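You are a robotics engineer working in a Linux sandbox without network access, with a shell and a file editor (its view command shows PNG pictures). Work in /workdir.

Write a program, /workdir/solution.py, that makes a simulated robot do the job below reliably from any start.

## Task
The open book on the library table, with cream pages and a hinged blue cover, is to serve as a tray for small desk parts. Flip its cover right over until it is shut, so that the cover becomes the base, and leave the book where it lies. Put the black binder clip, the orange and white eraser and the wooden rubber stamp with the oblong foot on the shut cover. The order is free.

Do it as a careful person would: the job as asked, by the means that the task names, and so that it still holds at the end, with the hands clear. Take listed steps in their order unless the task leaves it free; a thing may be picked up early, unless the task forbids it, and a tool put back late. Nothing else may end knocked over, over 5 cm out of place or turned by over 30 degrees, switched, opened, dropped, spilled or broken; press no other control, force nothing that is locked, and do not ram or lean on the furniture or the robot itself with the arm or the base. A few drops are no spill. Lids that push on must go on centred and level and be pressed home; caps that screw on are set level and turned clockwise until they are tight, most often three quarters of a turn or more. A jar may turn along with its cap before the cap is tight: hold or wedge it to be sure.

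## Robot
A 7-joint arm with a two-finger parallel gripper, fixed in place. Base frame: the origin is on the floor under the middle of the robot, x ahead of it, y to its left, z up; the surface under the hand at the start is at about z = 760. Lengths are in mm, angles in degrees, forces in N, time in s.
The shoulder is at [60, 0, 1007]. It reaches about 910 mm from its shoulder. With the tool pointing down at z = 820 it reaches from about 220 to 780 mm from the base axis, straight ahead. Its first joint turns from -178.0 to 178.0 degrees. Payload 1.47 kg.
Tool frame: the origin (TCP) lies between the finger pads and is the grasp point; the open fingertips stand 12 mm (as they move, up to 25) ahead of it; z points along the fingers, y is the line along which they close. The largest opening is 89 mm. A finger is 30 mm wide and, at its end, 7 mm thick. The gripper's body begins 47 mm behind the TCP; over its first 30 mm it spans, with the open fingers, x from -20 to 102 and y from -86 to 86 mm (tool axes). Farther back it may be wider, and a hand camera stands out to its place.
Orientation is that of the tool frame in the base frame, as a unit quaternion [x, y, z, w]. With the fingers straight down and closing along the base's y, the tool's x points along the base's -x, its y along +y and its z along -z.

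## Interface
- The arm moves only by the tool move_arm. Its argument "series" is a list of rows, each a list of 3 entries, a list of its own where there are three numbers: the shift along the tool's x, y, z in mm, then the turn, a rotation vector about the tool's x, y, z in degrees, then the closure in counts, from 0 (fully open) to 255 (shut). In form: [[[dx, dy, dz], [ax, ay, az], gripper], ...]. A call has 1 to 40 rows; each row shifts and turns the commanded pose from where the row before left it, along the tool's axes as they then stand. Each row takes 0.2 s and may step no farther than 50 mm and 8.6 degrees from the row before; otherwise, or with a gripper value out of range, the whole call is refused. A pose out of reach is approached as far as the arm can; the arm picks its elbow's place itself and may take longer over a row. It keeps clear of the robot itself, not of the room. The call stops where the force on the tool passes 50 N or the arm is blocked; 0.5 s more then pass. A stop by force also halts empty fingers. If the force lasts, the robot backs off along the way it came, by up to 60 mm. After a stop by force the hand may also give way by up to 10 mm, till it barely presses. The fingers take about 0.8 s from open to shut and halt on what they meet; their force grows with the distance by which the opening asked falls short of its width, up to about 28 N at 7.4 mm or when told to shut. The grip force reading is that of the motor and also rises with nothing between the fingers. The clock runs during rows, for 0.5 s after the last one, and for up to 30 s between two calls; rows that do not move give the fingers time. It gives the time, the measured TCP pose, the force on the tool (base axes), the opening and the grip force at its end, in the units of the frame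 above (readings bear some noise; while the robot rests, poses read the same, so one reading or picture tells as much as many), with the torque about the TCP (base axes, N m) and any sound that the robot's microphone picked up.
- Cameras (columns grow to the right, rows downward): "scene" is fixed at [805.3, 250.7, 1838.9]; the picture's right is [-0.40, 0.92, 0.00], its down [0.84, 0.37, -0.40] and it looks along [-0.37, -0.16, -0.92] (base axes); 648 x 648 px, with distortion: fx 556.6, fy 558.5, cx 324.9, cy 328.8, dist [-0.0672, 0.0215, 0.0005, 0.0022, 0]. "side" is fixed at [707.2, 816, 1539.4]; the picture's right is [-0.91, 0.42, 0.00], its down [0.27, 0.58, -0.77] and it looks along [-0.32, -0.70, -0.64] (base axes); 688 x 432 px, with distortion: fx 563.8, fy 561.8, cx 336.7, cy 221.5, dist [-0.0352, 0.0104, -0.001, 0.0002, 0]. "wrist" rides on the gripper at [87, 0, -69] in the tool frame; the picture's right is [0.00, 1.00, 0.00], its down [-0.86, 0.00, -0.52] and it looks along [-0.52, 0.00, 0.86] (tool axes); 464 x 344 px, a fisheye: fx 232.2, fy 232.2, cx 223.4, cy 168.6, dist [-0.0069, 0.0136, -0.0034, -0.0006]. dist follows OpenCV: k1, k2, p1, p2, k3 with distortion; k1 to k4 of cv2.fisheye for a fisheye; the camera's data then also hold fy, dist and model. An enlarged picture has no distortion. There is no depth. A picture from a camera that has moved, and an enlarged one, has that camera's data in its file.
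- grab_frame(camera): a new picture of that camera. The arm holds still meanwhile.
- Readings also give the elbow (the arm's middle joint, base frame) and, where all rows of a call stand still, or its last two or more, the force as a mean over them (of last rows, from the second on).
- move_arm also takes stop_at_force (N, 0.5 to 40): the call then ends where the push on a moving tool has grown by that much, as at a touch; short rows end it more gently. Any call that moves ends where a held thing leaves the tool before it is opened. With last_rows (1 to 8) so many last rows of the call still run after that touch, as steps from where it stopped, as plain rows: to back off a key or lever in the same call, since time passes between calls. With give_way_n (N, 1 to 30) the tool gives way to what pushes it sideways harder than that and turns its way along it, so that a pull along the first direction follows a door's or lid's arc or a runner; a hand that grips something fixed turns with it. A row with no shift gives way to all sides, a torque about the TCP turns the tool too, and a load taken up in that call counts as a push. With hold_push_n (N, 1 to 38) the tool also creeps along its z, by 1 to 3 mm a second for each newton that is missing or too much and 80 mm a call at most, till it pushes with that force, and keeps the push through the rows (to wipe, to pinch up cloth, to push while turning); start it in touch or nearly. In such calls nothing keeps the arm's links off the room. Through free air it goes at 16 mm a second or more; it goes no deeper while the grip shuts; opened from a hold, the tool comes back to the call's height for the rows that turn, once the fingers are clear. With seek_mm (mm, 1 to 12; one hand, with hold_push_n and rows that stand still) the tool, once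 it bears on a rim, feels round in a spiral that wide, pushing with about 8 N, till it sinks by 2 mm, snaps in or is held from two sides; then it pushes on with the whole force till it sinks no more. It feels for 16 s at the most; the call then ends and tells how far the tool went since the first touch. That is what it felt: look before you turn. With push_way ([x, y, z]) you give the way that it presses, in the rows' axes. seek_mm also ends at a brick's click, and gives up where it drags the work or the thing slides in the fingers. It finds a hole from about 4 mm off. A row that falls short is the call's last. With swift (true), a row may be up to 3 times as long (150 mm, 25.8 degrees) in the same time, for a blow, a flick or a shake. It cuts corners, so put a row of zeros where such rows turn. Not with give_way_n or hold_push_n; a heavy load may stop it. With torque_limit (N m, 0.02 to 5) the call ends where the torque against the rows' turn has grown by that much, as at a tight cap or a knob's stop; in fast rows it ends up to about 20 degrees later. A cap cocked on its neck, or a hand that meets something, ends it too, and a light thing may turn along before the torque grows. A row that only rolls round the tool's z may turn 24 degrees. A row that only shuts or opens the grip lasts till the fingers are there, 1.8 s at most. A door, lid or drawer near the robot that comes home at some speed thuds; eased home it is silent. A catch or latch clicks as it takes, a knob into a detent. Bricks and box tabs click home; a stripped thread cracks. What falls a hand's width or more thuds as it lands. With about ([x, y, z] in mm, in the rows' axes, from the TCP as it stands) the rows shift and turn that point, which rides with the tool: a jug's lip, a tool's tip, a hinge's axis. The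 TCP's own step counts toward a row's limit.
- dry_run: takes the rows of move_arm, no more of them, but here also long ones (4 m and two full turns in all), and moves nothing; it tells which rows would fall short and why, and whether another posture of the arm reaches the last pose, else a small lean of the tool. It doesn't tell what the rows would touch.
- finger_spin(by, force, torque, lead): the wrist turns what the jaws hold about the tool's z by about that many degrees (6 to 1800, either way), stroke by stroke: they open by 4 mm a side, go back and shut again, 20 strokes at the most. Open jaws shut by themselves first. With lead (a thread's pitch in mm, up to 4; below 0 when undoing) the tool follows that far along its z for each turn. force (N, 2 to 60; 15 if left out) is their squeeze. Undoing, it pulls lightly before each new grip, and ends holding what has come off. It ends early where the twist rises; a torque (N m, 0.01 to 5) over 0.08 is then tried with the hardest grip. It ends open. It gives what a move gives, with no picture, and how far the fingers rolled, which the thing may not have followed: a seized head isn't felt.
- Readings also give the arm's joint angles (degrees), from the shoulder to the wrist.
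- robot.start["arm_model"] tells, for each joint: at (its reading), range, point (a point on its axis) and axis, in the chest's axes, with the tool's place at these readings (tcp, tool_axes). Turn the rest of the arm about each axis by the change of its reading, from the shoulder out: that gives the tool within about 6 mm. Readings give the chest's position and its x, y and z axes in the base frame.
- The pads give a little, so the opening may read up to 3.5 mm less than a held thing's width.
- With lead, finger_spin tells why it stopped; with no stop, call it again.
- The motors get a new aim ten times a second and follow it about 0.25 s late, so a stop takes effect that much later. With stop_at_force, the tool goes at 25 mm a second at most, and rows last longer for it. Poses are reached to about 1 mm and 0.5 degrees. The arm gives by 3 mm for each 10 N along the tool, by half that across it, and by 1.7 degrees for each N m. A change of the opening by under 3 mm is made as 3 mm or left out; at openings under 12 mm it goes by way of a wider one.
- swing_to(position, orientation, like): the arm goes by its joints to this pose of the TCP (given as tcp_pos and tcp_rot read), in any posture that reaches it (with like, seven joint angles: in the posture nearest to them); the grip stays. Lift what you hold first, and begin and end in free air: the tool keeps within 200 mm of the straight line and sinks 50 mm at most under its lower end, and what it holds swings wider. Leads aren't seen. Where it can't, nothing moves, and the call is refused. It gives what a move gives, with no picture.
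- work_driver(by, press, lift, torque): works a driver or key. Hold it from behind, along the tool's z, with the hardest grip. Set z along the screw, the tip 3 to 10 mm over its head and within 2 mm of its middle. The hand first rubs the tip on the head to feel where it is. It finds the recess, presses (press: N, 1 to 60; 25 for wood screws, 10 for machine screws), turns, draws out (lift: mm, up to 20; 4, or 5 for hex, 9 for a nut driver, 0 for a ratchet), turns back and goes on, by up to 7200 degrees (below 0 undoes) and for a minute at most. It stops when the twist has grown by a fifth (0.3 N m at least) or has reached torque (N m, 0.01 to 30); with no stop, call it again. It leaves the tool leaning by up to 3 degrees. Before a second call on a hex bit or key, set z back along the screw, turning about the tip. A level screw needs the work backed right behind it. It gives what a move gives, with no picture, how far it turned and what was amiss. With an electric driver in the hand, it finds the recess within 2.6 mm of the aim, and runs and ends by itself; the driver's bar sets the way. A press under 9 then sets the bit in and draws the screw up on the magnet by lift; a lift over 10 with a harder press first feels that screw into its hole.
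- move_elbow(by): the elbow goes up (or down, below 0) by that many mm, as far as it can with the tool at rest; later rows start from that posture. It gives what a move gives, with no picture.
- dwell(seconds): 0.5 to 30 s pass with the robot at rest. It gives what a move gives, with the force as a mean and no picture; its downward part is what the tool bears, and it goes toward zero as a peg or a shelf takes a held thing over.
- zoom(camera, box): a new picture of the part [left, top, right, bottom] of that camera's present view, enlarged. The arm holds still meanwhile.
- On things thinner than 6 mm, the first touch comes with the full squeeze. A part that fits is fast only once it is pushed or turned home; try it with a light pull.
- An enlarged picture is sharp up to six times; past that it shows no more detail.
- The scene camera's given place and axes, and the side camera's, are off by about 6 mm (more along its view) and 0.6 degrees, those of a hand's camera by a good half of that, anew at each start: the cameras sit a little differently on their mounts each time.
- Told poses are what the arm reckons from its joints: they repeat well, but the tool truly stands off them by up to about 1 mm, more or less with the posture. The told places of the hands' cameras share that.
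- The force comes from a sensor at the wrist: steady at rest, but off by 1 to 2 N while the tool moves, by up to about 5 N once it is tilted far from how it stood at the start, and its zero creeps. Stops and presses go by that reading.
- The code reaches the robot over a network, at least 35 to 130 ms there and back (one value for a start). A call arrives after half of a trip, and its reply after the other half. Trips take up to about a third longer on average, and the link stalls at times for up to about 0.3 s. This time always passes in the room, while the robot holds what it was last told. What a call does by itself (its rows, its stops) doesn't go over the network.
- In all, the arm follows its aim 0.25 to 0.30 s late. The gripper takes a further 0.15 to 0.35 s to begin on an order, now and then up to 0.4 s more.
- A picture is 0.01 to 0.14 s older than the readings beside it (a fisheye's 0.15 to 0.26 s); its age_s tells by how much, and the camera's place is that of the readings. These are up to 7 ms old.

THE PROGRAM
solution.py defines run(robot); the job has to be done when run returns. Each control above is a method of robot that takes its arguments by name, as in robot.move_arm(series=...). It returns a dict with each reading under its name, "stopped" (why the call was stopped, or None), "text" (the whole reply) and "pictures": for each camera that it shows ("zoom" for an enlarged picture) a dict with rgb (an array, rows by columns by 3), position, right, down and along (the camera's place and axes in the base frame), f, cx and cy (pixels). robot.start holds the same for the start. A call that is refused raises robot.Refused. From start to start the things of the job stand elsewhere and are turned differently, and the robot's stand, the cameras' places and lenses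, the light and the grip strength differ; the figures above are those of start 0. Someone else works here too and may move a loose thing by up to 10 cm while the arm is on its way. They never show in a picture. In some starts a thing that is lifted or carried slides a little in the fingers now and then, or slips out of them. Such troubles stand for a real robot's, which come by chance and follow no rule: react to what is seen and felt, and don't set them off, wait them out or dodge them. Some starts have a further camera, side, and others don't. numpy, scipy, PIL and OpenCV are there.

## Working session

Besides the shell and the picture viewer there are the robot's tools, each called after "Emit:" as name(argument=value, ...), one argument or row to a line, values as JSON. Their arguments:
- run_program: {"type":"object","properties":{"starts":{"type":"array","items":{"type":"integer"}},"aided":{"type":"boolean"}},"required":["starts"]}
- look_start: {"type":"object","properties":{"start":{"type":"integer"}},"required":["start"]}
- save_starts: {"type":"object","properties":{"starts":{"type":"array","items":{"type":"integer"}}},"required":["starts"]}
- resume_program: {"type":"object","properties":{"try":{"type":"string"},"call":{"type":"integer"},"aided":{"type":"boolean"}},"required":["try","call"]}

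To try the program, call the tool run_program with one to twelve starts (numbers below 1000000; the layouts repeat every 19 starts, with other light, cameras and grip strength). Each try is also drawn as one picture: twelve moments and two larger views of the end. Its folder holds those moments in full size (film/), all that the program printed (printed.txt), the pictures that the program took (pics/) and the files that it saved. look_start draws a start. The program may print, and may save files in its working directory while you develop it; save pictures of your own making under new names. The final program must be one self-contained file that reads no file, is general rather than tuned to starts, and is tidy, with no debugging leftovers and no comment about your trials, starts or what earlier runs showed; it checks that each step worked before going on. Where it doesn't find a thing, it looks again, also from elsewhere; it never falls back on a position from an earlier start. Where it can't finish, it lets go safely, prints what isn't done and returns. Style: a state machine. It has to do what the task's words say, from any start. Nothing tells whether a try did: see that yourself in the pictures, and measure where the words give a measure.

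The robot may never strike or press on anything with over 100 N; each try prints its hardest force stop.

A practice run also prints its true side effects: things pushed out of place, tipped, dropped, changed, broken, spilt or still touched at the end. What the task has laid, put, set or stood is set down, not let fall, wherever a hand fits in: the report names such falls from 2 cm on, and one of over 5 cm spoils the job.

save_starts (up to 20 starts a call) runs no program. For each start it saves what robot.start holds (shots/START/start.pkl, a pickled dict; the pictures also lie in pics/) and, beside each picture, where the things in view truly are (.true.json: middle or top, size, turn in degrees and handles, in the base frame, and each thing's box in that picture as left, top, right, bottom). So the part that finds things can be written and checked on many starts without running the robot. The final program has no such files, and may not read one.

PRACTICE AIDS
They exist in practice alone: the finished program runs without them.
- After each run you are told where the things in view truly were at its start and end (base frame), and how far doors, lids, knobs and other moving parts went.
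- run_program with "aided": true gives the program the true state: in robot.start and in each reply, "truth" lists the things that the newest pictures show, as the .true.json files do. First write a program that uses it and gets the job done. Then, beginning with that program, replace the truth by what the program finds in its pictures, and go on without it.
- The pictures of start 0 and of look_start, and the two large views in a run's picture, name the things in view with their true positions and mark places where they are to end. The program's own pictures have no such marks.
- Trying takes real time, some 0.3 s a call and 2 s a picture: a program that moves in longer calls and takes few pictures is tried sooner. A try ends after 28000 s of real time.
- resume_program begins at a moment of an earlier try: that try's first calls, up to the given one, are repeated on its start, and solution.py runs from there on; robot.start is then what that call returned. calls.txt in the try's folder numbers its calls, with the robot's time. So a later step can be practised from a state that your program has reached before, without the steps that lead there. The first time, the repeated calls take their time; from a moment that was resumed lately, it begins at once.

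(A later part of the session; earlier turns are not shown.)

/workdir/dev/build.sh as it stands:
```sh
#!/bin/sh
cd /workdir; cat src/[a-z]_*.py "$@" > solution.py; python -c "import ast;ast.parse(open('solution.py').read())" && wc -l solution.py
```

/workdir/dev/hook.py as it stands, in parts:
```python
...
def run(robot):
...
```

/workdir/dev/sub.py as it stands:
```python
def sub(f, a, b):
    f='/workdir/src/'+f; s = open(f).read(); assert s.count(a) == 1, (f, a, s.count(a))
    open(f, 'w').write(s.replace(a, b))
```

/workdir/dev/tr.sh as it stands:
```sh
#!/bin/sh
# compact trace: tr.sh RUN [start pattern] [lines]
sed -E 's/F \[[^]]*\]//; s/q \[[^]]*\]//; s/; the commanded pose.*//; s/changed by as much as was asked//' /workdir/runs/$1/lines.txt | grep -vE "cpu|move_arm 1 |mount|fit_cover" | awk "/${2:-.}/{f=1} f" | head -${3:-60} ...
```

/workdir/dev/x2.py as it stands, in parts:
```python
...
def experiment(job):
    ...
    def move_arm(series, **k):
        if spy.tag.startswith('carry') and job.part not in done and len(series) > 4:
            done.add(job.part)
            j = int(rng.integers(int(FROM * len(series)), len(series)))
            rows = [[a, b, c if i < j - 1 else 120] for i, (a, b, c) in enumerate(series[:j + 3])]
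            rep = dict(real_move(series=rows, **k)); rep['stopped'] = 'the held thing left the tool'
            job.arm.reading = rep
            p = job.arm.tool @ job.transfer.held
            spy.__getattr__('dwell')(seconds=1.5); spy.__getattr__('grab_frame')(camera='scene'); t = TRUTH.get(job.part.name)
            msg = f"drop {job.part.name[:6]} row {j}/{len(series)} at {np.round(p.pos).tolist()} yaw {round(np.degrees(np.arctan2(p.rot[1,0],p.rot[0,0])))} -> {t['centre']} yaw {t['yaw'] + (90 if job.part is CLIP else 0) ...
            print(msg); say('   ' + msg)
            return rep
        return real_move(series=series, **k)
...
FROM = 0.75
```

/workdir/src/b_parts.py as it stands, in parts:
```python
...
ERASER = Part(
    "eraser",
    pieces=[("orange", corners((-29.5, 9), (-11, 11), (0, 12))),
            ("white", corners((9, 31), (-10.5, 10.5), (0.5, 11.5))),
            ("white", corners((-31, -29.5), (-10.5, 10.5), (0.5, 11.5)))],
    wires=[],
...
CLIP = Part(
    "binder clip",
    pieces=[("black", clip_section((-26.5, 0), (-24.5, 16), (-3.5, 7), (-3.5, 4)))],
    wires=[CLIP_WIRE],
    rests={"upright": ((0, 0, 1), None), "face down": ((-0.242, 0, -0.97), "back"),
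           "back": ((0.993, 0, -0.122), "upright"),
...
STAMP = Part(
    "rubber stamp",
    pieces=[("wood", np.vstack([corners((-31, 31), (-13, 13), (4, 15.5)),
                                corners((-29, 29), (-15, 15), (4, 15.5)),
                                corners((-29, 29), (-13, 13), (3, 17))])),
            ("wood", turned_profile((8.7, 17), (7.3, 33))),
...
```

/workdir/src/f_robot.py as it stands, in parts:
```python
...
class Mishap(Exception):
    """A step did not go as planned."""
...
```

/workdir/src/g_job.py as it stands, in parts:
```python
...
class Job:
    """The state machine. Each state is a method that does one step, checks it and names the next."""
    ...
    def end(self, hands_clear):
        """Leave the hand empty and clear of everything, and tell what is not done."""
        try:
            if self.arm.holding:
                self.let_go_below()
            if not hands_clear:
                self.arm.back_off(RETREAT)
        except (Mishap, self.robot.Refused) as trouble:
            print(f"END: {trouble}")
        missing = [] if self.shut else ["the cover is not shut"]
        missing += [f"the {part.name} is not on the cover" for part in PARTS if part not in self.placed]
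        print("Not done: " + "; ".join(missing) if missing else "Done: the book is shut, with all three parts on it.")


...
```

```bash
cd /workdir/dev; python - <<'E'
from sub import sub
sub('g_job.py', 'f"the {part.name} is not on the cover" for', 'f"the {part.name} is not upright on the cover" for')
E
cat > x3.py <<'E'


# experiment: blind fixed cameras for book and parts, and mishaps while holding
def experiment(job):
    global find_cover, spot_part
    fc, sp = find_cover, spot_part
    fixed = lambda v: v.eye[2] > 1450
    find_cover = lambda v, *a: None if fixed(v) else fc(v, *a)
    spot_part = lambda v, *a, **k: [] if fixed(v) else sp(v, *a, **k)
    left = {ERASER: 1, CLIP: 3, STAMP: 0}; real = Job.lower_and_let_go
    def lower(self, release, surface):
        if left[self.part]:
            left[self.part] -= 1; raise Mishap('injected')
        return real(self, release, surface)
    Job.lower_and_let_go = lower
    job.run()
E
cd ..; dev/build.sh dev/hook.py dev/x3.py
```

```text
1634 solution.py
```

Emit:
run_program(
  starts=[47,48,49],
  aided=true,
)

```text
start 47: the program ran to its end; ended at 278 s after 160 calls; force stops 0; side effects: none; picture: runs/020_start47/film.png
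truly, at the start (base frame, mm): book cover middle [354.0, 410.0, 883.0], turned to 185.0 degrees (shut 0.0, open 185.0); binder clip middle [678.0, -41.0, 768.0], turned -158.0 degrees; eraser middle [562.0, 183.0, 766.0], turned 14.0 degrees; rubber stamp middle [603.0, 96.0, 799.0], turned -54.0 degrees; book middle [446.0, 316.0, 870.0], turned -45.0 degrees; lid middle [408.0, 302.0, 848.0], turned -45.0 degrees
truly, at the end (base frame, mm): book cover middle [451.0, 314.0, 882.0], turned to -0.0 degrees (shut 0.0, open 185.0); binder clip middle [413.0, 278.0, 902.0], turned -135.0 degrees; eraser middle [491.0, 357.0, 878.0], turned -46.0 degrees; rubber stamp middle [459.0, 319.0, 921.0], turned -48.0 degrees; book middle [446.0, 315.0, 869.0], turned -46.0 degrees; lid middle [408.0, 302.0, 847.0], turned -45.0 degrees; biscuit tin middle [408.0, 302.0, 802.0], turned -45.0 degrees
truly, parts that move: book cover turns from 0 (shut) to 185 (open) degrees: 185 at the start, -0 to 185 on the way, -0 at the end; kitchen scale tare button slides from 0 (shut) to 2 (open) mm: -0 at the start, -0 to -0 on the way, -0 at the end
SET_DOWN: injected
SET_DOWN: injected
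RECOVER: injected
RECOVER: injected
Done: the book is shut, with all three parts on it.
pr fb ca sh in fp ai ai gr ca se re in fp ai ai gr ca se in fp ai ai gr ca se re re re in fp ai ai gr ca se in fp ai ai gr ca se in

start 48: the program ran to its end; ended at 252 s after 152 calls; force stops 0; side effects: none; picture: runs/020_start48/film.png
truly, at the start (base frame, mm): book cover middle [390.0, 446.0, 883.0], turned to 185.0 degrees (shut 0.0, open 185.0); binder clip middle [552.0, 70.0, 768.0], turned 82.0 degrees; eraser middle [589.0, 181.0, 766.0], turned -47.0 degrees; rubber stamp middle [851.0, -17.0, 799.0], turned 150.0 degrees; lid middle [443.0, 337.0, 848.0], turned -45.0 degrees; book middle [481.0, 351.0, 870.0], turned -45.0 degrees
truly, at the end (base frame, mm): book cover middle [486.0, 350.0, 882.0], turned to -0.0 degrees (shut 0.0, open 185.0); binder clip middle [448.0, 313.0, 902.0], turned 45.0 degrees; eraser middle [527.0, 390.0, 878.0], turned -46.0 degrees; rubber stamp middle [493.0, 354.0, 921.0], turned 135.0 degrees; book middle [482.0, 351.0, 869.0], turned -46.0 degrees; lid middle [443.0, 337.0, 847.0], turned -45.0 degrees; biscuit tin middle [443.0, 337.0, 802.0], turned -45.0 degrees
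truly, parts that move: book cover turns from 0 (shut) to 185 (open) degrees: 185 at the start, -0 to 185 on the way, -0 at the end; kitchen scale tare button slides from 0 (shut) to 2 (open) mm: -0 at the start, -0 to -0 on the way, -0 at the end; kettle switch turns from 0 (shut) to 14 (open) degrees: 0 at the start, 0 to 0 on the way, 0 at the end
SET_DOWN: injected
SET_DOWN: injected
RECOVER: injected
RECOVER: injected
Done: the book is shut, with all three parts on it.
pr fb ca sh in fp ai ai gr ca se re in fp ai ai gr ca se in fp ai ai gr ca se re re re in fp ai ai gr ca se in fp ai ai gr ca se in

start 49: the program ran to its end; ended at 291 s after 180 calls; force stops 0; side effects: none; picture: runs/020_start49/film.png
truly, at the start (base frame, mm): book cover middle [354.0, 410.0, 883.0], turned to 185.0 degrees (shut 0.0, open 185.0); binder clip middle [618.0, 110.0, 768.0], turned 154.0 degrees; eraser middle [568.0, 233.0, 766.0], turned -136.0 degrees; rubber stamp middle [515.0, 148.0, 799.0], turned 81.0 degrees
truly, at the end (base frame, mm): book cover middle [451.0, 314.0, 882.0], turned to -0.0 degrees (shut 0.0, open 185.0); binder clip middle [413.0, 277.0, 902.0], turned 45.0 degrees; eraser middle [490.0, 355.0, 878.0], turned -46.0 degrees; rubber stamp middle [460.0, 319.0, 921.0], turned 140.0 degrees; book middle [447.0, 315.0, 869.0], turned -46.0 degrees; lid middle [408.0, 302.0, 847.0], turned -45.0 degrees; biscuit tin middle [408.0, 302.0, 802.0], turned -45.0 degrees
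truly, parts that move: book cover turns from 0 (shut) to 185 (open) degrees: 185 at the start, -0 to 185 on the way, -0 at the end; kitchen scale tare button slides from 0 (shut) to 2 (open) mm: -0 at the start, -0 to -0 on the way, -0 at the end
SET_DOWN: injected
CARRY: the part slipped out of the fingers
SET_DOWN: injected
RECOVER: injected
RECOVER: injected
Done: the book is shut, with all three parts on it.
pr fb ca sh in fp ai ai gr ca se re in fp ai ai gr ca se in fp ai ai gr ca re in fp ai ai gr ca se re re re in fp ai ai gr ca se in fp ai ai gr ca se in
```

```bash
cd /workdir; dev/build.sh dev/hook.py
```

```text
1618 solution.py
```

Emit:
run_program(
  starts=[50,51,52,53,54,55,56,57,58,59,60,67],
  aided=true,
)

```text
start 50: the program ran to its end; ended at 168 s after 105 calls; force stops 0; side effects: none; picture: runs/021_start50/film.png
truly, at the start (base frame, mm): book cover middle [425.0, 410.0, 883.0], turned to 185.0 degrees (shut 0.0, open 185.0); binder clip middle [641.0, -49.0, 768.0], turned 150.0 degrees; eraser middle [783.0, -47.0, 766.0], turned 88.0 degrees; rubber stamp middle [618.0, 211.0, 799.0], turned 98.0 degrees
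truly, at the end (base frame, mm): book cover middle [522.0, 314.0, 882.0], turned to -0.0 degrees (shut 0.0, open 185.0); binder clip middle [484.0, 278.0, 902.0], turned 46.0 degrees; eraser middle [563.0, 357.0, 878.0], turned 135.0 degrees; rubber stamp middle [531.0, 319.0, 921.0], turned 132.0 degrees; book middle [517.0, 315.0, 869.0], turned -46.0 degrees; lid middle [479.0, 302.0, 847.0], turned -45.0 degrees; biscuit tin middle [479.0, 302.0, 802.0], turned -45.0 degrees
truly, parts that move: book cover turns from 0 (shut) to 185 (open) degrees: 185 at the start, -0 to 185 on the way, -0 at the end; kitchen scale tare button slides from 0 (shut) to 2 (open) mm: -0 at the start, -0 to -0 on the way, -0 at the end; kettle switch turns from 0 (shut) to 14 (open) degrees: 0 at the start, 0 to 0 on the way, 0 at the end
GRIP: the eraser was not between the fingers
Done: the book is shut, with all three parts on it.
pr fb ca sh in fp ai ai gr fp ai ai gr ca se in fp ai ai gr ca se in fp ai ai gr ca se in

start 51: the program ran to its end; ended at 227 s after 131 calls; force stops 0; side effects: none; picture: runs/021_start51/film.png
truly, at the start (base frame, mm): book cover middle [284.0, 410.0, 883.0], turned to 185.0 degrees (shut 0.0, open 185.0); binder clip middle [533.0, -82.0, 768.0], turned 147.0 degrees; eraser middle [462.0, 62.0, 766.0], turned 157.0 degrees; rubber stamp middle [644.0, -158.0, 799.0], turned 125.0 degrees; book middle [375.0, 316.0, 870.0], turned -45.0 degrees; lid middle [337.0, 302.0, 848.0], turned -45.0 degrees; biscuit tin middle [337.0, 302.0, 802.0], turned -45.0 degrees
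truly, at the end (base frame, mm): book cover middle [380.0, 314.0, 882.0], turned to -0.0 degrees (shut 0.0, open 185.0); binder clip middle [342.0, 277.0, 902.0], turned 45.0 degrees; eraser middle [420.0, 355.0, 878.0], turned 134.0 degrees; rubber stamp middle [390.0, 320.0, 921.0], turned 138.0 degrees; book middle [376.0, 315.0, 869.0], turned -46.0 degrees; lid middle [337.0, 302.0, 847.0], turned -45.0 degrees; biscuit tin middle [337.0, 302.0, 802.0], turned -45.0 degrees
truly, parts that move: book cover turns from 0 (shut) to 185 (open) degrees: 185 at the start, -0 to 185 on the way, -0 at the end; kitchen scale tare button slides from 0 (shut) to 2 (open) mm: -0 at the start, -0 to -0 on the way, -0 at the end; kettle switch turns from 0 (shut) to 14 (open) degrees: 0 at the start, 0 to 0 on the way, 0 at the end
CARRY: the part slipped out of the fingers
Done: the book is shut, with all three parts on it.
pr fb ca sh in fp ai ai gr ca se in fp ai ai gr ca se in fp ai ai gr ca re in fp ai ai gr ca se fp ai ai gr ca se in

start 52: the program ran to its end; ended at 161 s after 93 calls; force stops 0; side effects: none; picture: runs/021_start52/film.png
truly, at the start (base frame, mm): book cover middle [354.0, 410.0, 883.0], turned to 185.0 degrees (shut 0.0, open 185.0); binder clip middle [520.0, 164.0, 768.0], turned 161.0 degrees; eraser middle [765.0, -8.0, 766.0], turned -90.0 degrees; rubber stamp middle [644.0, 82.0, 799.0], turned 137.0 degrees; book middle [446.0, 316.0, 870.0], turned -45.0 degrees; lid middle [408.0, 302.0, 848.0], turned -45.0 degrees
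truly, at the end (base frame, mm): book cover middle [451.0, 314.0, 882.0], turned to -0.0 degrees (shut 0.0, open 185.0); binder clip middle [414.0, 277.0, 902.0], turned 45.0 degrees; eraser middle [489.0, 355.0, 878.0], turned -46.0 degrees; rubber stamp middle [461.0, 320.0, 920.0], turned 133.0 degrees; book middle [446.0, 315.0, 869.0], turned -46.0 degrees; lid middle [408.0, 302.0, 847.0], turned -45.0 degrees; biscuit tin middle [408.0, 302.0, 802.0], turned -45.0 degrees
truly, parts that move: book cover turns from 0 (shut) to 185 (open) degrees: 185 at the start, -0 to 185 on the way, -0 at the end; kitchen scale tare button slides from 0 (shut) to 2 (open) mm: -0 at the start, -0 to -0 on the way, -0 at the end; kettle switch turns from 0 (shut) to 14 (open) degrees: 0 at the start, 0 to 0 on the way, 0 at the end
Done: the book is shut, with all three parts on it.
pr fb ca sh in fp ai ai gr ca se in fp ai ai gr ca se in fp ai ai gr ca se in

start 53: the program ran to its end; ended at 155 s after 91 calls; force stops 0; side effects: none; picture: runs/021_start53/film.png
truly, at the start (base frame, mm): book cover middle [319.0, 445.0, 883.0], turned to 185.0 degrees (shut 0.0, open 185.0); binder clip middle [525.0, 71.0, 768.0], turned 113.0 degrees; eraser middle [526.0, 221.0, 766.0], turned -66.0 degrees; rubber stamp middle [604.0, 10.0, 799.0], turned -133.0 degrees; book middle [411.0, 351.0, 870.0], turned -45.0 degrees; lid middle [373.0, 337.0, 848.0], turned -45.0 degrees
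truly, at the end (base frame, mm): book cover middle [416.0, 349.0, 882.0], turned to -0.0 degrees (shut 0.0, open 185.0); binder clip middle [378.0, 309.0, 902.0], turned 44.0 degrees; eraser middle [456.0, 387.0, 878.0], turned -46.0 degrees; rubber stamp middle [421.0, 356.0, 921.0], turned -44.0 degrees; book middle [411.0, 351.0, 869.0], turned -46.0 degrees; lid middle [373.0, 337.0, 847.0], turned -45.0 degrees; biscuit tin middle [373.0, 337.0, 802.0], turned -45.0 degrees
truly, parts that move: book cover turns from 0 (shut) to 185 (open) degrees: 185 at the start, -0 to 185 on the way, -0 at the end; kitchen scale tare button slides from 0 (shut) to 2 (open) mm: -0 at the start, -0 to -0 on the way, -0 at the end
Done: the book is shut, with all three parts on it.
pr fb ca sh in fp ai ai gr ca se in fp ai ai gr ca se in fp ai ai gr ca se in

start 54: the program ran to its end; ended at 319 s after 178 calls; force stops 0; side effects: none; picture: runs/021_start54/film.png
truly, at the start (base frame, mm): book cover middle [319.0, 375.0, 883.0], turned to 185.0 degrees (shut 0.0, open 185.0); binder clip middle [513.0, -32.0, 768.0], turned 86.0 degrees; eraser middle [602.0, -78.0, 766.0], turned 72.0 degrees; rubber stamp middle [510.0, 190.0, 799.0], turned -48.0 degrees; book middle [411.0, 280.0, 870.0], turned -45.0 degrees; lid middle [373.0, 267.0, 848.0], turned -45.0 degrees
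truly, at the end (base frame, mm): book cover middle [416.0, 279.0, 882.0], turned to -0.0 degrees (shut 0.0, open 185.0); binder clip middle [377.0, 245.0, 902.0], turned 45.0 degrees; eraser middle [457.0, 322.0, 878.0], turned 134.0 degrees; rubber stamp middle [428.0, 281.0, 920.0], turned -44.0 degrees; book middle [411.0, 280.0, 869.0], turned -46.0 degrees; lid middle [373.0, 267.0, 847.0], turned -45.0 degrees; biscuit tin middle [373.0, 267.0, 802.0], turned -45.0 degrees
truly, parts that move: book cover turns from 0 (shut) to 185 (open) degrees: 185 at the start, -0 to 185 on the way, -0 at the end; kitchen scale tare button slides from 0 (shut) to 2 (open) mm: -0 at the start, -0 to -0 on the way, -0 at the end
CARRY: the part slipped out of the fingers
GRIP: the eraser was not between the fingers
Done: the book is shut, with all three parts on it.
pr fb ca sh in fp ai ai gr ca re in fp ai ai gr ca se fp ai ai gr ca se fp ai ai gr ca se fp ai ai gr fp ai ai gr ca se in fp ai ai gr ca se in fp ai ai gr ca se in

start 55: the program ran to its end; ended at 157 s after 91 calls; force stops 0; side effects: none; picture: runs/021_start55/film.png
truly, at the start (base frame, mm): book cover middle [354.0, 481.0, 883.0], turned to 185.0 degrees (shut 0.0, open 185.0); binder clip middle [523.0, 197.0, 768.0], turned -76.0 degrees; eraser middle [774.0, 33.0, 766.0], turned -78.0 degrees; rubber stamp middle [582.0, 272.0, 799.0], turned 68.0 degrees; book middle [446.0, 386.0, 870.0], turned -45.0 degrees; lid middle [408.0, 373.0, 848.0], turned -45.0 degrees; biscuit tin middle [408.0, 373.0, 802.0], turned -45.0 degrees
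truly, at the end (base frame, mm): book cover middle [451.0, 385.0, 882.0], turned to -0.0 degrees (shut 0.0, open 185.0); binder clip middle [414.0, 348.0, 902.0], turned -135.0 degrees; eraser middle [491.0, 425.0, 878.0], turned -45.0 degrees; rubber stamp middle [459.0, 389.0, 921.0], turned 136.0 degrees; book middle [447.0, 386.0, 869.0], turned -46.0 degrees; lid middle [408.0, 373.0, 847.0], turned -45.0 degrees; biscuit tin middle [408.0, 373.0, 802.0], turned -45.0 degrees
truly, parts that move: book cover turns from 0 (shut) to 185 (open) degrees: 185 at the start, -0 to 185 on the way, -0 at the end; kitchen scale tare button slides from 0 (shut) to 2 (open) mm: -0 at the start, -0 to -0 on the way, -0 at the end; kettle switch turns from 0 (shut) to 14 (open) degrees: 0 at the start, 0 to 0 on the way, 0 at the end
Done: the book is shut, with all three parts on it.
pr fb ca sh in fp ai ai gr ca se in fp ai ai gr ca se in fp ai ai gr ca se in

start 56: the program ran to its end; ended at 187 s after 112 calls; force stops 0; side effects: none; picture: runs/021_start56/film.png
truly, at the start (base frame, mm): book cover middle [354.0, 410.0, 883.0], turned to 185.0 degrees (shut 0.0, open 185.0); binder clip middle [740.0, -59.0, 768.0], turned 79.0 degrees; eraser middle [584.0, 235.0, 766.0], turned -24.0 degrees; rubber stamp middle [614.0, 45.0, 799.0], turned -74.0 degrees; lid middle [408.0, 302.0, 848.0], turned -45.0 degrees; book middle [446.0, 316.0, 870.0], turned -45.0 degrees
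truly, at the end (base frame, mm): book cover middle [451.0, 314.0, 882.0], turned to -0.0 degrees (shut 0.0, open 185.0); binder clip middle [413.0, 276.0, 902.0], turned 44.0 degrees; eraser middle [491.0, 355.0, 878.0], turned -46.0 degrees; rubber stamp middle [460.0, 321.0, 921.0], turned -45.0 degrees; book middle [446.0, 315.0, 869.0], turned -46.0 degrees; lid middle [408.0, 302.0, 847.0], turned -45.0 degrees; biscuit tin middle [408.0, 302.0, 802.0], turned -45.0 degrees
truly, parts that move: book cover turns from 0 (shut) to 185 (open) degrees: 185 at the start, -0 to 185 on the way, -0 at the end; kitchen scale tare button slides from 0 (shut) to 2 (open) mm: -0 at the start, -0 to -0 on the way, -0 at the end; kettle switch turns from 0 (shut) to 14 (open) degrees: 0 at the start, 0 to 0 on the way, 0 at the end
CARRY: the part slipped out of the fingers
Done: the book is shut, with all three parts on it.
pr fb ca sh in fp ai ai gr ca se in fp ai ai gr ca re in fp ai ai gr ca se in fp ai ai gr ca se in

start 57: the program ran to its end; ended at 160 s after 91 calls; force stops 0; side effects: none; picture: runs/021_start57/film.png
truly, at the start (base frame, mm): book cover middle [390.0, 375.0, 883.0], turned to 185.0 degrees (shut 0.0, open 185.0); binder clip middle [745.0, -38.0, 768.0], turned -167.0 degrees; eraser middle [626.0, -43.0, 766.0], turned -17.0 degrees; rubber stamp middle [763.0, -211.0, 799.0], turned 118.0 degrees; book middle [481.0, 280.0, 870.0], turned -45.0 degrees; lid middle [443.0, 267.0, 848.0], turned -45.0 degrees; biscuit tin middle [443.0, 267.0, 802.0], turned -45.0 degrees
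truly, at the end (base frame, mm): book cover middle [486.0, 279.0, 882.0], turned to -0.0 degrees (shut 0.0, open 185.0); binder clip middle [449.0, 242.0, 902.0], turned -134.0 degrees; eraser middle [527.0, 320.0, 878.0], turned -46.0 degrees; rubber stamp middle [493.0, 283.0, 921.0], turned 134.0 degrees; book middle [482.0, 280.0, 869.0], turned -46.0 degrees; lid middle [443.0, 267.0, 847.0], turned -45.0 degrees; biscuit tin middle [443.0, 267.0, 802.0], turned -45.0 degrees
truly, parts that move: book cover turns from 0 (shut) to 185 (open) degrees: 185 at the start, -0 to 185 on the way, -0 at the end; middle table drawer slides from 0 (shut) to 281 (open) mm: 0 at the start, 0 to 0 on the way, 0 at the end; kitchen scale tare button slides from 0 (shut) to 2 (open) mm: -0 at the start, -0 to -0 on the way, -0 at the end; kettle switch turns from 0 (shut) to 14 (open) degrees: 0 at the start, 0 to 0 on the way, 0 at the end
Done: the book is shut, with all three parts on it.
pr fb ca sh in fp ai ai gr ca se in fp ai ai gr ca se in fp ai ai gr ca se in

start 58: the program ran to its end; ended at 179 s after 105 calls; force stops 0; side effects: none; picture: runs/021_start58/film.png
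truly, at the start (base frame, mm): book cover middle [354.0, 481.0, 883.0], turned to 185.0 degrees (shut 0.0, open 185.0); binder clip middle [738.0, -7.0, 768.0], turned 64.0 degrees; eraser middle [486.0, 114.0, 766.0], turned -164.0 degrees; rubber stamp middle [521.0, 260.0, 799.0], turned 23.0 degrees
truly, at the end (base frame, mm): book cover middle [451.0, 385.0, 882.0], turned to -0.0 degrees (shut 0.0, open 185.0); binder clip middle [416.0, 347.0, 901.0], turned 46.0 degrees; eraser middle [490.0, 424.0, 878.0], turned 134.0 degrees; rubber stamp middle [456.0, 391.0, 921.0], turned 135.0 degrees; book middle [446.0, 386.0, 869.0], turned -46.0 degrees; lid middle [408.0, 373.0, 847.0], turned -45.0 degrees; biscuit tin middle [408.0, 373.0, 802.0], turned -45.0 degrees
truly, parts that move: book cover turns from 0 (shut) to 185 (open) degrees: 185 at the start, -0 to 185 on the way, -0 at the end; left table drawer slides from 0 (shut) to 281 (open) mm: 0 at the start, 0 to 0 on the way, 0 at the end; kitchen scale tare button slides from 0 (shut) to 2 (open) mm: -0 at the start, -0 to -0 on the way, -0 at the end; kettle switch turns from 0 (shut) to 14 (open) degrees: 0 at the start, 0 to 0 on the way, 0 at the end
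GRIP: the binder clip was not between the fingers
Done: the book is shut, with all three parts on it.
pr fb ca sh in fp ai ai gr ca se in fp ai ai gr fp ai ai gr ca se in fp ai ai gr ca se in

start 59: the program ran to its end; ended at 160 s after 93 calls; force stops 0; side effects: none; picture: runs/021_start59/film.png
truly, at the start (base frame, mm): book cover middle [425.0, 410.0, 883.0], turned to 185.0 degrees (shut 0.0, open 185.0); binder clip middle [717.0, -58.0, 768.0], turned -149.0 degrees; eraser middle [561.0, 173.0, 766.0], turned 66.0 degrees; rubber stamp middle [840.0, 44.0, 799.0], turned -12.0 degrees; book middle [517.0, 316.0, 870.0], turned -45.0 degrees; lid middle [479.0, 302.0, 848.0], turned -45.0 degrees
truly, at the end (base frame, mm): book cover middle [522.0, 314.0, 882.0], turned to -0.0 degrees (shut 0.0, open 185.0); binder clip middle [484.0, 279.0, 902.0], turned -135.0 degrees; eraser middle [562.0, 356.0, 878.0], turned -45.0 degrees; rubber stamp middle [532.0, 320.0, 920.0], turned -45.0 degrees; book middle [517.0, 315.0, 869.0], turned -46.0 degrees; lid middle [479.0, 302.0, 847.0], turned -45.0 degrees; biscuit tin middle [479.0, 302.0, 802.0], turned -45.0 degrees
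truly, parts that move: book cover turns from 0 (shut) to 185 (open) degrees: 185 at the start, -0 to 185 on the way, -0 at the end; kitchen scale tare button slides from 0 (shut) to 2 (open) mm: -0 at the start, -0 to -0 on the way, -0 at the end; kettle switch turns from 0 (shut) to 14 (open) degrees: 0 at the start, 0 to 0 on the way, 0 at the end
Done: the book is shut, with all three parts on it.
pr fb ca sh in fp ai ai gr ca se in fp ai ai gr ca se in fp ai ai gr ca se in

start 60: the program ran to its end; ended at 161 s after 93 calls; force stops 0; side effects: none; picture: runs/021_start60/film.png
truly, at the start (base frame, mm): book cover middle [319.0, 446.0, 883.0], turned to 185.0 degrees (shut 0.0, open 185.0); binder clip middle [502.0, 217.0, 768.0], turned -28.0 degrees; eraser middle [743.0, 45.0, 766.0], turned 152.0 degrees; rubber stamp middle [665.0, -10.0, 799.0], turned -15.0 degrees; book middle [411.0, 351.0, 870.0], turned -45.0 degrees; lid middle [373.0, 337.0, 848.0], turned -45.0 degrees
truly, at the end (base frame, mm): book cover middle [416.0, 350.0, 882.0], turned to -0.0 degrees (shut 0.0, open 185.0); binder clip middle [380.0, 311.0, 901.0], turned -135.0 degrees; eraser middle [455.0, 391.0, 878.0], turned 134.0 degrees; rubber stamp middle [425.0, 356.0, 921.0], turned -43.0 degrees; book middle [411.0, 351.0, 869.0], turned -46.0 degrees; lid middle [373.0, 337.0, 847.0], turned -45.0 degrees; biscuit tin middle [373.0, 337.0, 802.0], turned -45.0 degrees
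truly, parts that move: book cover turns from 0 (shut) to 185 (open) degrees: 185 at the start, -0 to 185 on the way, -0 at the end; kitchen scale tare button slides from 0 (shut) to 2 (open) mm: -0 at the start, -0 to -0 on the way, -0 at the end; kettle switch turns from 0 (shut) to 14 (open) degrees: 0 at the start, 0 to 0 on the way, 0 at the end
Done: the book is shut, with all three parts on it.
pr fb ca sh in fp ai ai gr ca se in fp ai ai gr ca se in fp ai ai gr ca se in

start 67: the program ran to its end; ended at 198 s after 117 calls; force stops 0; side effects: none; picture: runs/021_start67/film.png
truly, at the start (base frame, mm): book cover middle [390.0, 446.0, 883.0], turned to 185.0 degrees (shut 0.0, open 185.0); binder clip middle [552.0, 70.0, 768.0], turned 82.0 degrees; eraser middle [589.0, 181.0, 766.0], turned -47.0 degrees; rubber stamp middle [851.0, -17.0, 799.0], turned 150.0 degrees
truly, at the end (base frame, mm): book cover middle [486.0, 350.0, 882.0], turned to -0.0 degrees (shut 0.0, open 185.0); binder clip middle [449.0, 313.0, 902.0], turned 44.0 degrees; eraser middle [525.0, 391.0, 878.0], turned -46.0 degrees; rubber stamp middle [494.0, 355.0, 921.0], turned 135.0 degrees; book middle [482.0, 351.0, 869.0], turned -46.0 degrees; lid middle [443.0, 337.0, 847.0], turned -45.0 degrees; biscuit tin middle [443.0, 337.0, 802.0], turned -45.0 degrees
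truly, parts that move: book cover turns from 0 (shut) to 185 (open) degrees: 185 at the start, -0 to 185 on the way, -0 at the end; left table drawer slides from 0 (shut) to 281 (open) mm: 0 at the start, 0 to 0 on the way, 0 at the end; kitchen scale tare button slides from 0 (shut) to 2 (open) mm: -0 at the start, -0 to -0 on the way, -0 at the end; desk lamp switch slides from 0 (shut) to 2 (open) mm: -0 at the start, -0 to -0 on the way, -0 at the end; kettle switch turns from 0 (shut) to 14 (open) degrees: 0 at the start, 0 to 0 on the way, 0 at the end
CARRY: the part slipped out of the fingers
Done: the book is shut, with all three parts on it.
pr fb ca sh in fp ai ai gr ca se in fp ai ai gr ca re in fp ai ai gr ca se in fp ai ai gr ca se in
```

```bash
cd /workdir; dev/tr.sh 021_start54 "carry eraser" 150 | grep -E "left the|fit eraser|plan w|>> (grip|find)|stopped" | head -44 | cut -c1-180; for s in 51 56 67; do grep -A12 "left the tool" runs/021_start$s/lines.txt | grep -E "left the" | cut -c1-70;  grep -A40 "left the tool" runs/021_start$s/lines.txt | grep -A6 ">> find_part" | grep fit | head -1 | cut -c1-170; done
```

```text
   call 42 move_arm 35 75.7 [628.1, 59.0, 834.9]  w 0.0  stopped in row 12: the held thing left the tool
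>> find_part eraser call 48 pic 22
   fit eraser left side q0.94 [625.3, 38.4, 771.0] [('left s', 891), ('uprigh', 457), ('sleeve', 291)] ('err', [0.3, 0.4, 0.0], 'tilt', 90)
   fit eraser left side q0.75 [623.5, 39.3, 771.0] [('left s', 1064), ('uprigh', 1033), ('bare e', 245)] ('err', [-1.5, 1.3, 0.0], 'tilt', 90)
   plan w 62 89.0 tilt 0 roll -101 -100 over -145 -> upright [625.3, 38.4, 11.3]
   plan w 62 89.0 tilt 0 roll -103 -100 over -147 -> upright [623.5, 39.3, 11.3]
>> grip eraser call 57 pic 26
   call 62 move_arm 27 114.2 [623.2, 29.7, 784.2]  w 61.9  stopped in row 20: the force on the tool 
>> find_part eraser call 65 pic 27
   fit eraser upright q0.93 [628.1, 28.2, 766.0] [('uprigh', 1578), ('left s', 909), ('sleeve', 409)] ('err', [0.1, 0.2, 0.0], 'tilt', 180)
   fit eraser upright q0.88 [627.2, 26.6, 766.0] [('uprigh', 1542), ('left s', 1459), ('bare e', 255)] ('err', [-0.8, -1.4, 0.0], 'tilt', 180)
   plan w 62 89.0 tilt 10 roll 78 -100 over -135 -> left side [628.1, 28.2, 12.3]
   plan w 62 89.0 tilt 10 roll 77 -100 over -135 -> left side [627.2, 26.6, 12.3]
>> grip eraser call 74 pic 31
   call 79 move_arm 27 154.4 [627.6, 9.6, 783.2]  w 61.9  stopped in row 20: the force on the tool 
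>> find_part eraser call 82 pic 32
   fit eraser left side q0.94 [627.4, 26.9, 771.0] [('left s', 895), ('uprigh', 455), ('sleeve', 261)] ('err', [0.4, -0.1, 0.0], 'tilt', 90)
   fit eraser left side q0.78 [626.1, 28.0, 771.0] [('left s', 1039), ('uprigh', 944), ('bare e', 192)] ('err', [-0.9, 1.0, 0.0], 'tilt', 90)
   plan w 62 89.0 tilt 0 roll -87 -89 over -143 -> upright [627.4, 26.9, 11.3]
   plan w 62 89.0 tilt 0 roll -87 -89 over -145 -> upright [626.1, 28.0, 11.3]
>> grip eraser call 93 pic 36
   call 98 move_arm 26 192.9 [623.0, 19.8, 784.2]  w 61.9  stopped in row 19: the force on the tool 
>> find_part eraser call 101 pic 37
   fit eraser upright q0.94 [625.0, 19.5, 766.0] [('uprigh', 1597), ('left s', 885), ('sleeve', 363)] ('err', [1.0, -0.5, 0.0], 'tilt', 0)
   fit eraser upright q0.89 [625.2, 19.4, 766.0] [('uprigh', 1397), ('left s', 791), ('sleeve', 623)] ('err', [1.2, -0.6, 0.0], 'tilt', 0)
   plan w 22 50 tilt 0 roll 17 83 over -146 -> upright [0.0, -56.0, 6.0]
   plan w 22 50 tilt 0 roll 17 83 over -146 -> upright [0.0, -56.0, 6.0]
>> grip eraser call 110 pic 41
>> find_part eraser call 113 pic 42
   fit eraser upright q0.92 [647.0, 109.1, 766.0] [('uprigh', 1620), ('left s', 1240), ('sleeve', 300)] ('err', [1.0, 0.1, 0.0], 'tilt', 0)
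   fit eraser upright q0.89 [648.0, 108.5, 766.0] [('uprigh', 1396), ('left s', 798), ('sleeve', 648)] ('err', [2.0, -0.5, 0.0], 'tilt', 0)
   plan w 22 50 tilt 0 roll 17 83 over -114 -> upright [0.0, -56.0, 6.0]
   plan w 22 50 tilt 0 roll 16 83 over -113 -> upright [0.0, -56.0, 6.0]
>> grip eraser call 124 pic 46
   call 129 move_arm 27 241.0 [462.2, 323.4, 902.0]  w 22.1  stopped in row 14: the force on the tool 
   call 130 move_arm 15 242.2 [462.2, 323.4, 901.1]  w 22.1  stopped in row 3: the force on the tool 
   fit eraser upright q0.89 [457.8, 322.3, 874.6] [('uprigh', 1524), ('left s', 1249), ('sleeve', 306)] ('err', [0.8, 0.3, -3.4], 'tilt', 12)
>> find_part binder clip call 137 pic 50
   plan w 32 60 tilt 0 roll -1 80 over -241 -> upright [-0.0, 56.0, 8.0]
   plan w 32 60 tilt 0 roll -1 80 over -240 -> upright [-0.0, 56.0, 8.0]
>> grip binder clip call 146 pic 54
   call 151 move_arm 26 277.5 [393.0, 233.6, 917.7]  w 31.9  stopped in row 21: the force on the tool 
   fit eraser upright q0.89 [457.6, 322.5, 875.0] [('uprigh', 1535), ('left s', 1257), ('sleeve', 308)] ('err', [0.6, 0.5, -3.0], 'tilt', 12)
>> find_part rubber stamp call 158 pic 58
   call 84 move_arm 25 147.6 [558.6, 214.4, 873.6] F [-0.3, 0.1, 0.0] 
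   fit rubber stamp label down q0.91 [637.1, 174.5, 775.7] [('label ', 2718), ('label ', 1494), ('short ', 1400)] ('err', [-0.9, -0.5, -1.3], 'tilt', 87)
   call 63 move_arm 22 107.9 [657.4, 171.4, 834.8] F [-0.1, 0.0, -0.2]
   fit binder clip upright q0.89 [673.1, 129.5, 768.0] [('uprigh', 788), ('back', 578), ('left s', 331)] ('err', [0.1, -1.5, 0.0], 'tilt', 0)
   call 66 move_arm 15 112.8 [580.5, 232.6, 879.6] F [-0.1, -0.1, -0.3
   fit binder clip upright q0.10 [824.0, 524.3, 768.0] [('uprigh', 991), ('back', 712), ('left s', 670)] ('err', [253.0, 323.3, 0.0], 'tilt', 0)
```

```bash
cd /workdir; python - <<'E'
s=open('dev/x2.py').read()
s=s.replace("j = int(rng.integers(int(FROM * len(series)), len(series)))","j = len(series) - int(rng.integers(3, 9))")
open('dev/x2.py','w').write(s)
E
dev/build.sh dev/hook.py dev/x2.py
```

```text
1641 solution.py
```

Emit:
run_program(
  starts=[61,62,63,64,65,66],
  aided=true,
)

```text
start 61: the program ran to its end; ended at 550 s after 359 calls; force stops 0; side effects: binder clip was dropped, not set down; binder clip was let fall 11 cm into its place; picture: runs/022_start61/film.png
truly, at the start (base frame, mm): book cover middle [354.0, 410.0, 883.0], turned to 185.0 degrees (shut 0.0, open 185.0); binder clip middle [660.0, 148.0, 768.0], turned -168.0 degrees; eraser middle [671.0, -49.0, 766.0], turned -98.0 degrees; rubber stamp middle [816.0, -1.0, 799.0], turned 6.0 degrees
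truly, at the end (base frame, mm): book cover middle [451.0, 317.0, 882.0], turned to -0.0 degrees (shut 0.0, open 185.0); binder clip middle [484.0, 210.0, 768.0], turned 147.0 degrees; eraser middle [488.0, 358.0, 878.0], turned -42.0 degrees; rubber stamp middle [611.0, 130.0, 782.0], turned -159.0 degrees; book middle [446.0, 318.0, 869.0], turned -41.0 degrees; lid middle [408.0, 302.0, 847.0], turned -45.0 degrees; biscuit tin middle [408.0, 302.0, 802.0], turned -45.0 degrees
truly, parts that move: book cover turns from 0 (shut) to 185 (open) degrees: 185 at the start, -0 to 185 on the way, -0 at the end; kitchen scale tare button slides from 0 (shut) to 2 (open) mm: -0 at the start, -0 to -0 on the way, -0 at the end; kettle switch turns from 0 (shut) to 14 (open) degrees: 0 at the start, 0 to 0 on the way, 0 at the end
drop eraser row 29/35 at [523.0, 339.0, 889.0] yaw 142 -> [621.0, 286.0, 766.0] yaw -81.0 tilt 0
CARRY: the part slipped out of the fingers
drop binder row 27/35 at [453.0, 282.0, 915.0] yaw 152 -> [484.0, 210.0, 768.0] yaw 237.0 tilt 0
CARRY: the part slipped out of the fingers
AIM: no way to take the binder clip where it lies
AIM: no way to take the binder clip where it lies
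AIM: no way to take the binder clip where it lies
AIM: no way to take the binder clip where it lies
drop rubber row 13/21 at [586.0, 293.0, 881.0] yaw 146 -> [576.0, 309.0, 782.0] yaw 149.0 tilt 108
CARRY: the part slipped out of the fingers
GRIP: the rubber stamp was not between the fingers
Not done: the binder clip is not upright on the cover; the rubber stamp is not upright on the cover
pr fb ca sh in fp ai ai gr ca re in fp ai ai gr ca se in fp ai ai gr ca re in fp ai re in fp ai re in fp ai re in fp ai re in fp in fp ai ai gr ca re in fp ai ai gr fp ai ai gr ca se fp ai ai gr ca se fp ai ai gr ca se fp ai ai gr ca se fp ai ai gr ca se fp ai ai gr ca se fp ai ai gr ca se fp ai ai gr ca se fp ai ai gr ca se fp ai ai gr ca se fp in

start 62: the program ran to its end; ended at 320 s after 222 calls; force stops 0; side effects: stamp was dropped, not set down; rubber stamp was let fall 11 cm into its place; picture: runs/022_start62/film.png
truly, at the start (base frame, mm): book cover middle [354.0, 410.0, 883.0], turned to 185.0 degrees (shut 0.0, open 185.0); binder clip middle [568.0, -36.0, 768.0], turned -38.0 degrees; eraser middle [662.0, 46.0, 766.0], turned 142.0 degrees; rubber stamp middle [870.0, -92.0, 799.0], turned 1.0 degrees
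truly, at the end (base frame, mm): book cover middle [451.0, 314.0, 882.0], turned to -0.0 degrees (shut 0.0, open 185.0); binder clip middle [449.0, 272.0, 895.0], turned -133.0 degrees; eraser middle [490.0, 356.0, 878.0], turned 134.0 degrees; rubber stamp middle [615.0, 342.0, 776.0], turned -15.0 degrees; book middle [446.0, 315.0, 869.0], turned -45.0 degrees; lid middle [408.0, 302.0, 847.0], turned -45.0 degrees; biscuit tin middle [408.0, 302.0, 802.0], turned -45.0 degrees
truly, parts that move: book cover turns from 0 (shut) to 185 (open) degrees: 185 at the start, -0 to 185 on the way, -0 at the end; left table drawer slides from 0 (shut) to 281 (open) mm: 0 at the start, 0 to 0 on the way, 0 at the end; kitchen scale tare button slides from 0 (shut) to 2 (open) mm: -0 at the start, -0 to -0 on the way, -0 at the end; kettle switch turns from 0 (shut) to 14 (open) degrees: 0 at the start, 0 to 0 on the way, 0 at the end; desk lamp switch slides from 0 (shut) to 2 (open) mm: -0 at the start, -0 to -0 on the way, -0 at the end
drop eraser row 10/18 at [563.0, 285.0, 867.0] yaw 137 -> [586.0, 250.0, 766.0] yaw 122.0 tilt 0
CARRY: the part slipped out of the fingers
GRIP: the eraser was not between the fingers
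drop binder row 20/23 at [416.0, 279.0, 916.0] yaw -46 -> [449.0, 272.0, 895.0] yaw -44.0 tilt 12
CARRY: the part slipped out of the fingers
drop rubber row 19/25 at [517.0, 300.0, 907.0] yaw 140 -> [615.0, 342.0, 776.0] yaw -15.0 tilt 89
CARRY: the part slipped out of the fingers
Not done: the rubber stamp is not upright on the cover
pr fb ca sh in fp ai ai gr ca re in fp ai ai gr fp ai ai gr ca se in fp ai ai gr ca re in fp ai ai gr ca re in fp ai fp ai fp ai fp ai fp ai fp ai fp ai fp ai fp ai fp ai fp ai fp in

start 63: the program ran to its end; ended at 424 s after 245 calls; force stops 0; side effects: binder clip tipped; picture: runs/022_start63/film.png
truly, at the start (base frame, mm): book cover middle [354.0, 339.0, 883.0], turned to 185.0 degrees (shut 0.0, open 185.0); binder clip middle [636.0, -169.0, 768.0], turned 1.0 degrees; eraser middle [591.0, -10.0, 766.0], turned -33.0 degrees; rubber stamp middle [803.0, -107.0, 799.0], turned -69.0 degrees; book middle [446.0, 245.0, 870.0], turned -45.0 degrees; lid middle [408.0, 231.0, 848.0], turned -45.0 degrees
truly, at the end (base frame, mm): book cover middle [451.0, 244.0, 882.0], turned to -0.0 degrees (shut 0.0, open 185.0); binder clip middle [412.0, 210.0, 895.0], turned 45.0 degrees; eraser middle [491.0, 285.0, 878.0], turned 134.0 degrees; rubber stamp middle [459.0, 249.0, 921.0], turned -45.0 degrees; book middle [446.0, 245.0, 869.0], turned -45.0 degrees; lid middle [408.0, 231.0, 847.0], turned -45.0 degrees; biscuit tin middle [408.0, 231.0, 802.0], turned -45.0 degrees
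truly, parts that move: book cover turns from 0 (shut) to 185 (open) degrees: 185 at the start, -0 to 185 on the way, -0 at the end; kitchen scale tare button slides from 0 (shut) to 2 (open) mm: -0 at the start, -0 to -0 on the way, -0 at the end; middle table drawer slides from 0 (shut) to 281 (open) mm: 0 at the start, 0 to 0 on the way, 0 at the end; left table drawer slides from 0 (shut) to 281 (open) mm: 0 at the start, 0 to 0 on the way, 0 at the end; kettle switch turns from 0 (shut) to 14 (open) degrees: 0 at the start, 0 to 0 on the way, 0 at the end
drop eraser row 10/17 at [563.0, 227.0, 887.0] yaw -42 -> [583.0, 211.0, 771.0] yaw -62.0 tilt 90
CARRY: the part slipped out of the fingers
drop binder row 17/21 at [416.0, 210.0, 919.0] yaw 134 -> [526.0, 109.0, 762.0] yaw 190.0 tilt 166
CARRY: the part slipped out of the fingers
drop rubber row 18/23 at [492.0, 244.0, 915.0] yaw 132 -> [656.0, 271.0, 776.0] yaw -44.0 tilt 89
CARRY: the part slipped out of the fingers
Done: the book is shut, with all three parts on it.
pr fb ca sh in fp ai ai gr ca re in fp ai ai gr ca se fp ai ai gr ca se fp ai ai gr ca se fp ai ai gr ca se in fp ai ai gr ca re in fp ai ai gr ca se in fp ai ai gr ca re in fp ai ai gr ca se fp ai ai gr ca se fp ai ai gr ca se in

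start 64: the program ran to its end; ended at 239 s after 128 calls; force stops 1, the hardest at 63 N; side effects: field notes was pushed out of place; picture: runs/022_start64/film.png
truly, at the start (base frame, mm): book cover middle [354.0, 410.0, 883.0], turned to 185.0 degrees (shut 0.0, open 185.0); binder clip middle [508.0, 40.0, 768.0], turned -174.0 degrees; eraser middle [806.0, 7.0, 766.0], turned 87.0 degrees; rubber stamp middle [706.0, -139.0, 799.0], turned -103.0 degrees; book middle [446.0, 316.0, 870.0], turned -45.0 degrees; lid middle [408.0, 302.0, 848.0], turned -45.0 degrees
truly, at the end (base frame, mm): book cover middle [452.0, 486.0, 826.0], turned to -0.0 degrees (shut 0.0, open 185.0); binder clip middle [508.0, 40.0, 768.0], turned -174.0 degrees; eraser middle [509.0, 244.0, 766.0], turned 59.0 degrees; rubber stamp middle [706.0, -139.0, 799.0], turned -103.0 degrees
truly, parts that move: book cover turns from 0 (shut) to 185 (open) degrees: 185 at the start, -0 to 185 on the way, -0 at the end; kitchen scale tare button slides from 0 (shut) to 2 (open) mm: -0 at the start, -0 to -0 on the way, -0 at the end; kettle switch turns from 0 (shut) to 14 (open) degrees: 0 at the start, 0 to 0 on the way, 0 at the end
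GRIP: the eraser was not between the fingers
drop eraser row 27/33 at [510.0, 336.0, 896.0] yaw -37 -> [510.0, 243.0, 766.0] yaw 60.0 tilt 0
CARRY: the part slipped out of the fingers
GRIP: the eraser was not between the fingers
SET_DOWN: the eraser met nothing where it was to stand
RECOVER: stopped in row 26: the force on the tool passed its limit at 63 N (the readings are from after the stop); the commanded pose is now the measured one
Not done: the eraser is not upright on the cover; the binder clip is not upright on the cover; the rubber stamp is not upright on the cover
pr fb ca sh in fp ai ai gr fp ai ai gr ca re in fp ai ai gr fp ai ai gr ca se re re in fb

start 65: the program ran to its end; ended at 287 s after 168 calls; force stops 0; side effects: none; picture: runs/022_start65/film.png
truly, at the start (base frame, mm): book cover middle [319.0, 446.0, 883.0], turned to 185.0 degrees (shut 0.0, open 185.0); binder clip middle [705.0, -6.0, 768.0], turned -41.0 degrees; eraser middle [582.0, 270.0, 766.0], turned -112.0 degrees; rubber stamp middle [586.0, -81.0, 799.0], turned 128.0 degrees
truly, at the end (base frame, mm): book cover middle [412.0, 360.0, 882.0], turned to -0.0 degrees (shut 0.0, open 185.0); binder clip middle [389.0, 332.0, 899.0], turned -129.0 degrees; eraser middle [456.0, 425.0, 874.0], turned 151.0 degrees; rubber stamp middle [414.0, 363.0, 922.0], turned -55.0 degrees; book middle [408.0, 360.0, 869.0], turned -35.0 degrees; lid middle [373.0, 337.0, 847.0], turned -45.0 degrees; biscuit tin middle [373.0, 337.0, 802.0], turned -45.0 degrees
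truly, parts that move: book cover turns from 0 (shut) to 185 (open) degrees: 185 at the start, -0 to 185 on the way, -0 at the end; kitchen scale tare button slides from 0 (shut) to 2 (open) mm: -0 at the start, -0 to -0 on the way, -0 at the end
drop eraser row 19/27 at [488.0, 378.0, 896.0] yaw 153 -> [503.0, 369.0, 871.0] yaw 163.0 tilt 12
CARRY: the part slipped out of the fingers
drop binder row 17/22 at [416.0, 308.0, 919.0] yaw -41 -> [568.0, 261.0, 768.0] yaw -19.0 tilt 0
CARRY: the part slipped out of the fingers
drop rubber row 19/22 at [419.0, 353.0, 908.0] yaw 135 -> [500.0, 312.0, 799.0] yaw 127.0 tilt 0
CARRY: the part slipped out of the fingers
Done: the book is shut, with all three parts on it.
pr fb ca sh in fp ai ai gr ca re in fp ai ai gr ca se in fp ai ai gr ca re in fp ai ai gr ca se in fp ai ai gr ca re in fp ai ai gr ca se in

start 66: the program ran to its end; ended at 616 s after 376 calls; force stops 0; side effects: none; picture: runs/022_start66/film.png
truly, at the start (base frame, mm): book cover middle [354.0, 410.0, 883.0], turned to 185.0 degrees (shut 0.0, open 185.0); binder clip middle [678.0, -41.0, 768.0], turned -158.0 degrees; eraser middle [562.0, 183.0, 766.0], turned 14.0 degrees; rubber stamp middle [603.0, 96.0, 799.0], turned -54.0 degrees
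truly, at the end (base frame, mm): book cover middle [449.0, 303.0, 883.0], turned to -0.0 degrees (shut 0.0, open 185.0); binder clip middle [414.0, 291.0, 900.0], turned -161.0 degrees; eraser middle [526.0, 333.0, 873.0], turned -61.0 degrees; rubber stamp middle [599.0, 140.0, 776.0], turned 101.0 degrees; book middle [445.0, 306.0, 870.0], turned -67.0 degrees; lid middle [408.0, 302.0, 847.0], turned -45.0 degrees; biscuit tin middle [408.0, 302.0, 802.0], turned -45.0 degrees
truly, parts that move: book cover turns from 0 (shut) to 185 (open) degrees: 185 at the start, -0 to 185 on the way, -0 at the end; kitchen scale tare button slides from 0 (shut) to 2 (open) mm: -0 at the start, -0 to -0 on the way, -0 at the end
drop eraser row 11/19 at [552.0, 326.0, 889.0] yaw -30 -> [607.0, 231.0, 771.0] yaw 101.0 tilt 90
CARRY: the part slipped out of the fingers
drop binder row 16/20 at [417.0, 280.0, 918.0] yaw -45 -> [616.0, 163.0, 785.0] yaw -20.0 tilt 97
CARRY: the part slipped out of the fingers
GRIP: the rubber stamp was not between the fingers
drop rubber row 7/15 at [570.0, 276.0, 875.0] yaw 134 -> [558.0, 359.0, 776.0] yaw 52.0 tilt 89
CARRY: the part slipped out of the fingers
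Not done: the rubber stamp is not upright on the cover
pr fb ca sh in fp ai ai gr ca re in fp ai ai gr ca se fp ai ai gr ca se in fp ai ai gr ca re in fp ai ai ai gr ca se fp ai ai gr ca se in fp ai ai gr fp ai ai gr ca re in fp ai ai gr ca se fp ai ai gr ca se fp ai ai gr ca se fp ai ai gr ca se fp ai ai gr ca se fp ai ai gr ca se fp ai ai gr ca se fp ai ai gr ca se fp ai ai gr ca se fp ai ai gr ca se fp in
```

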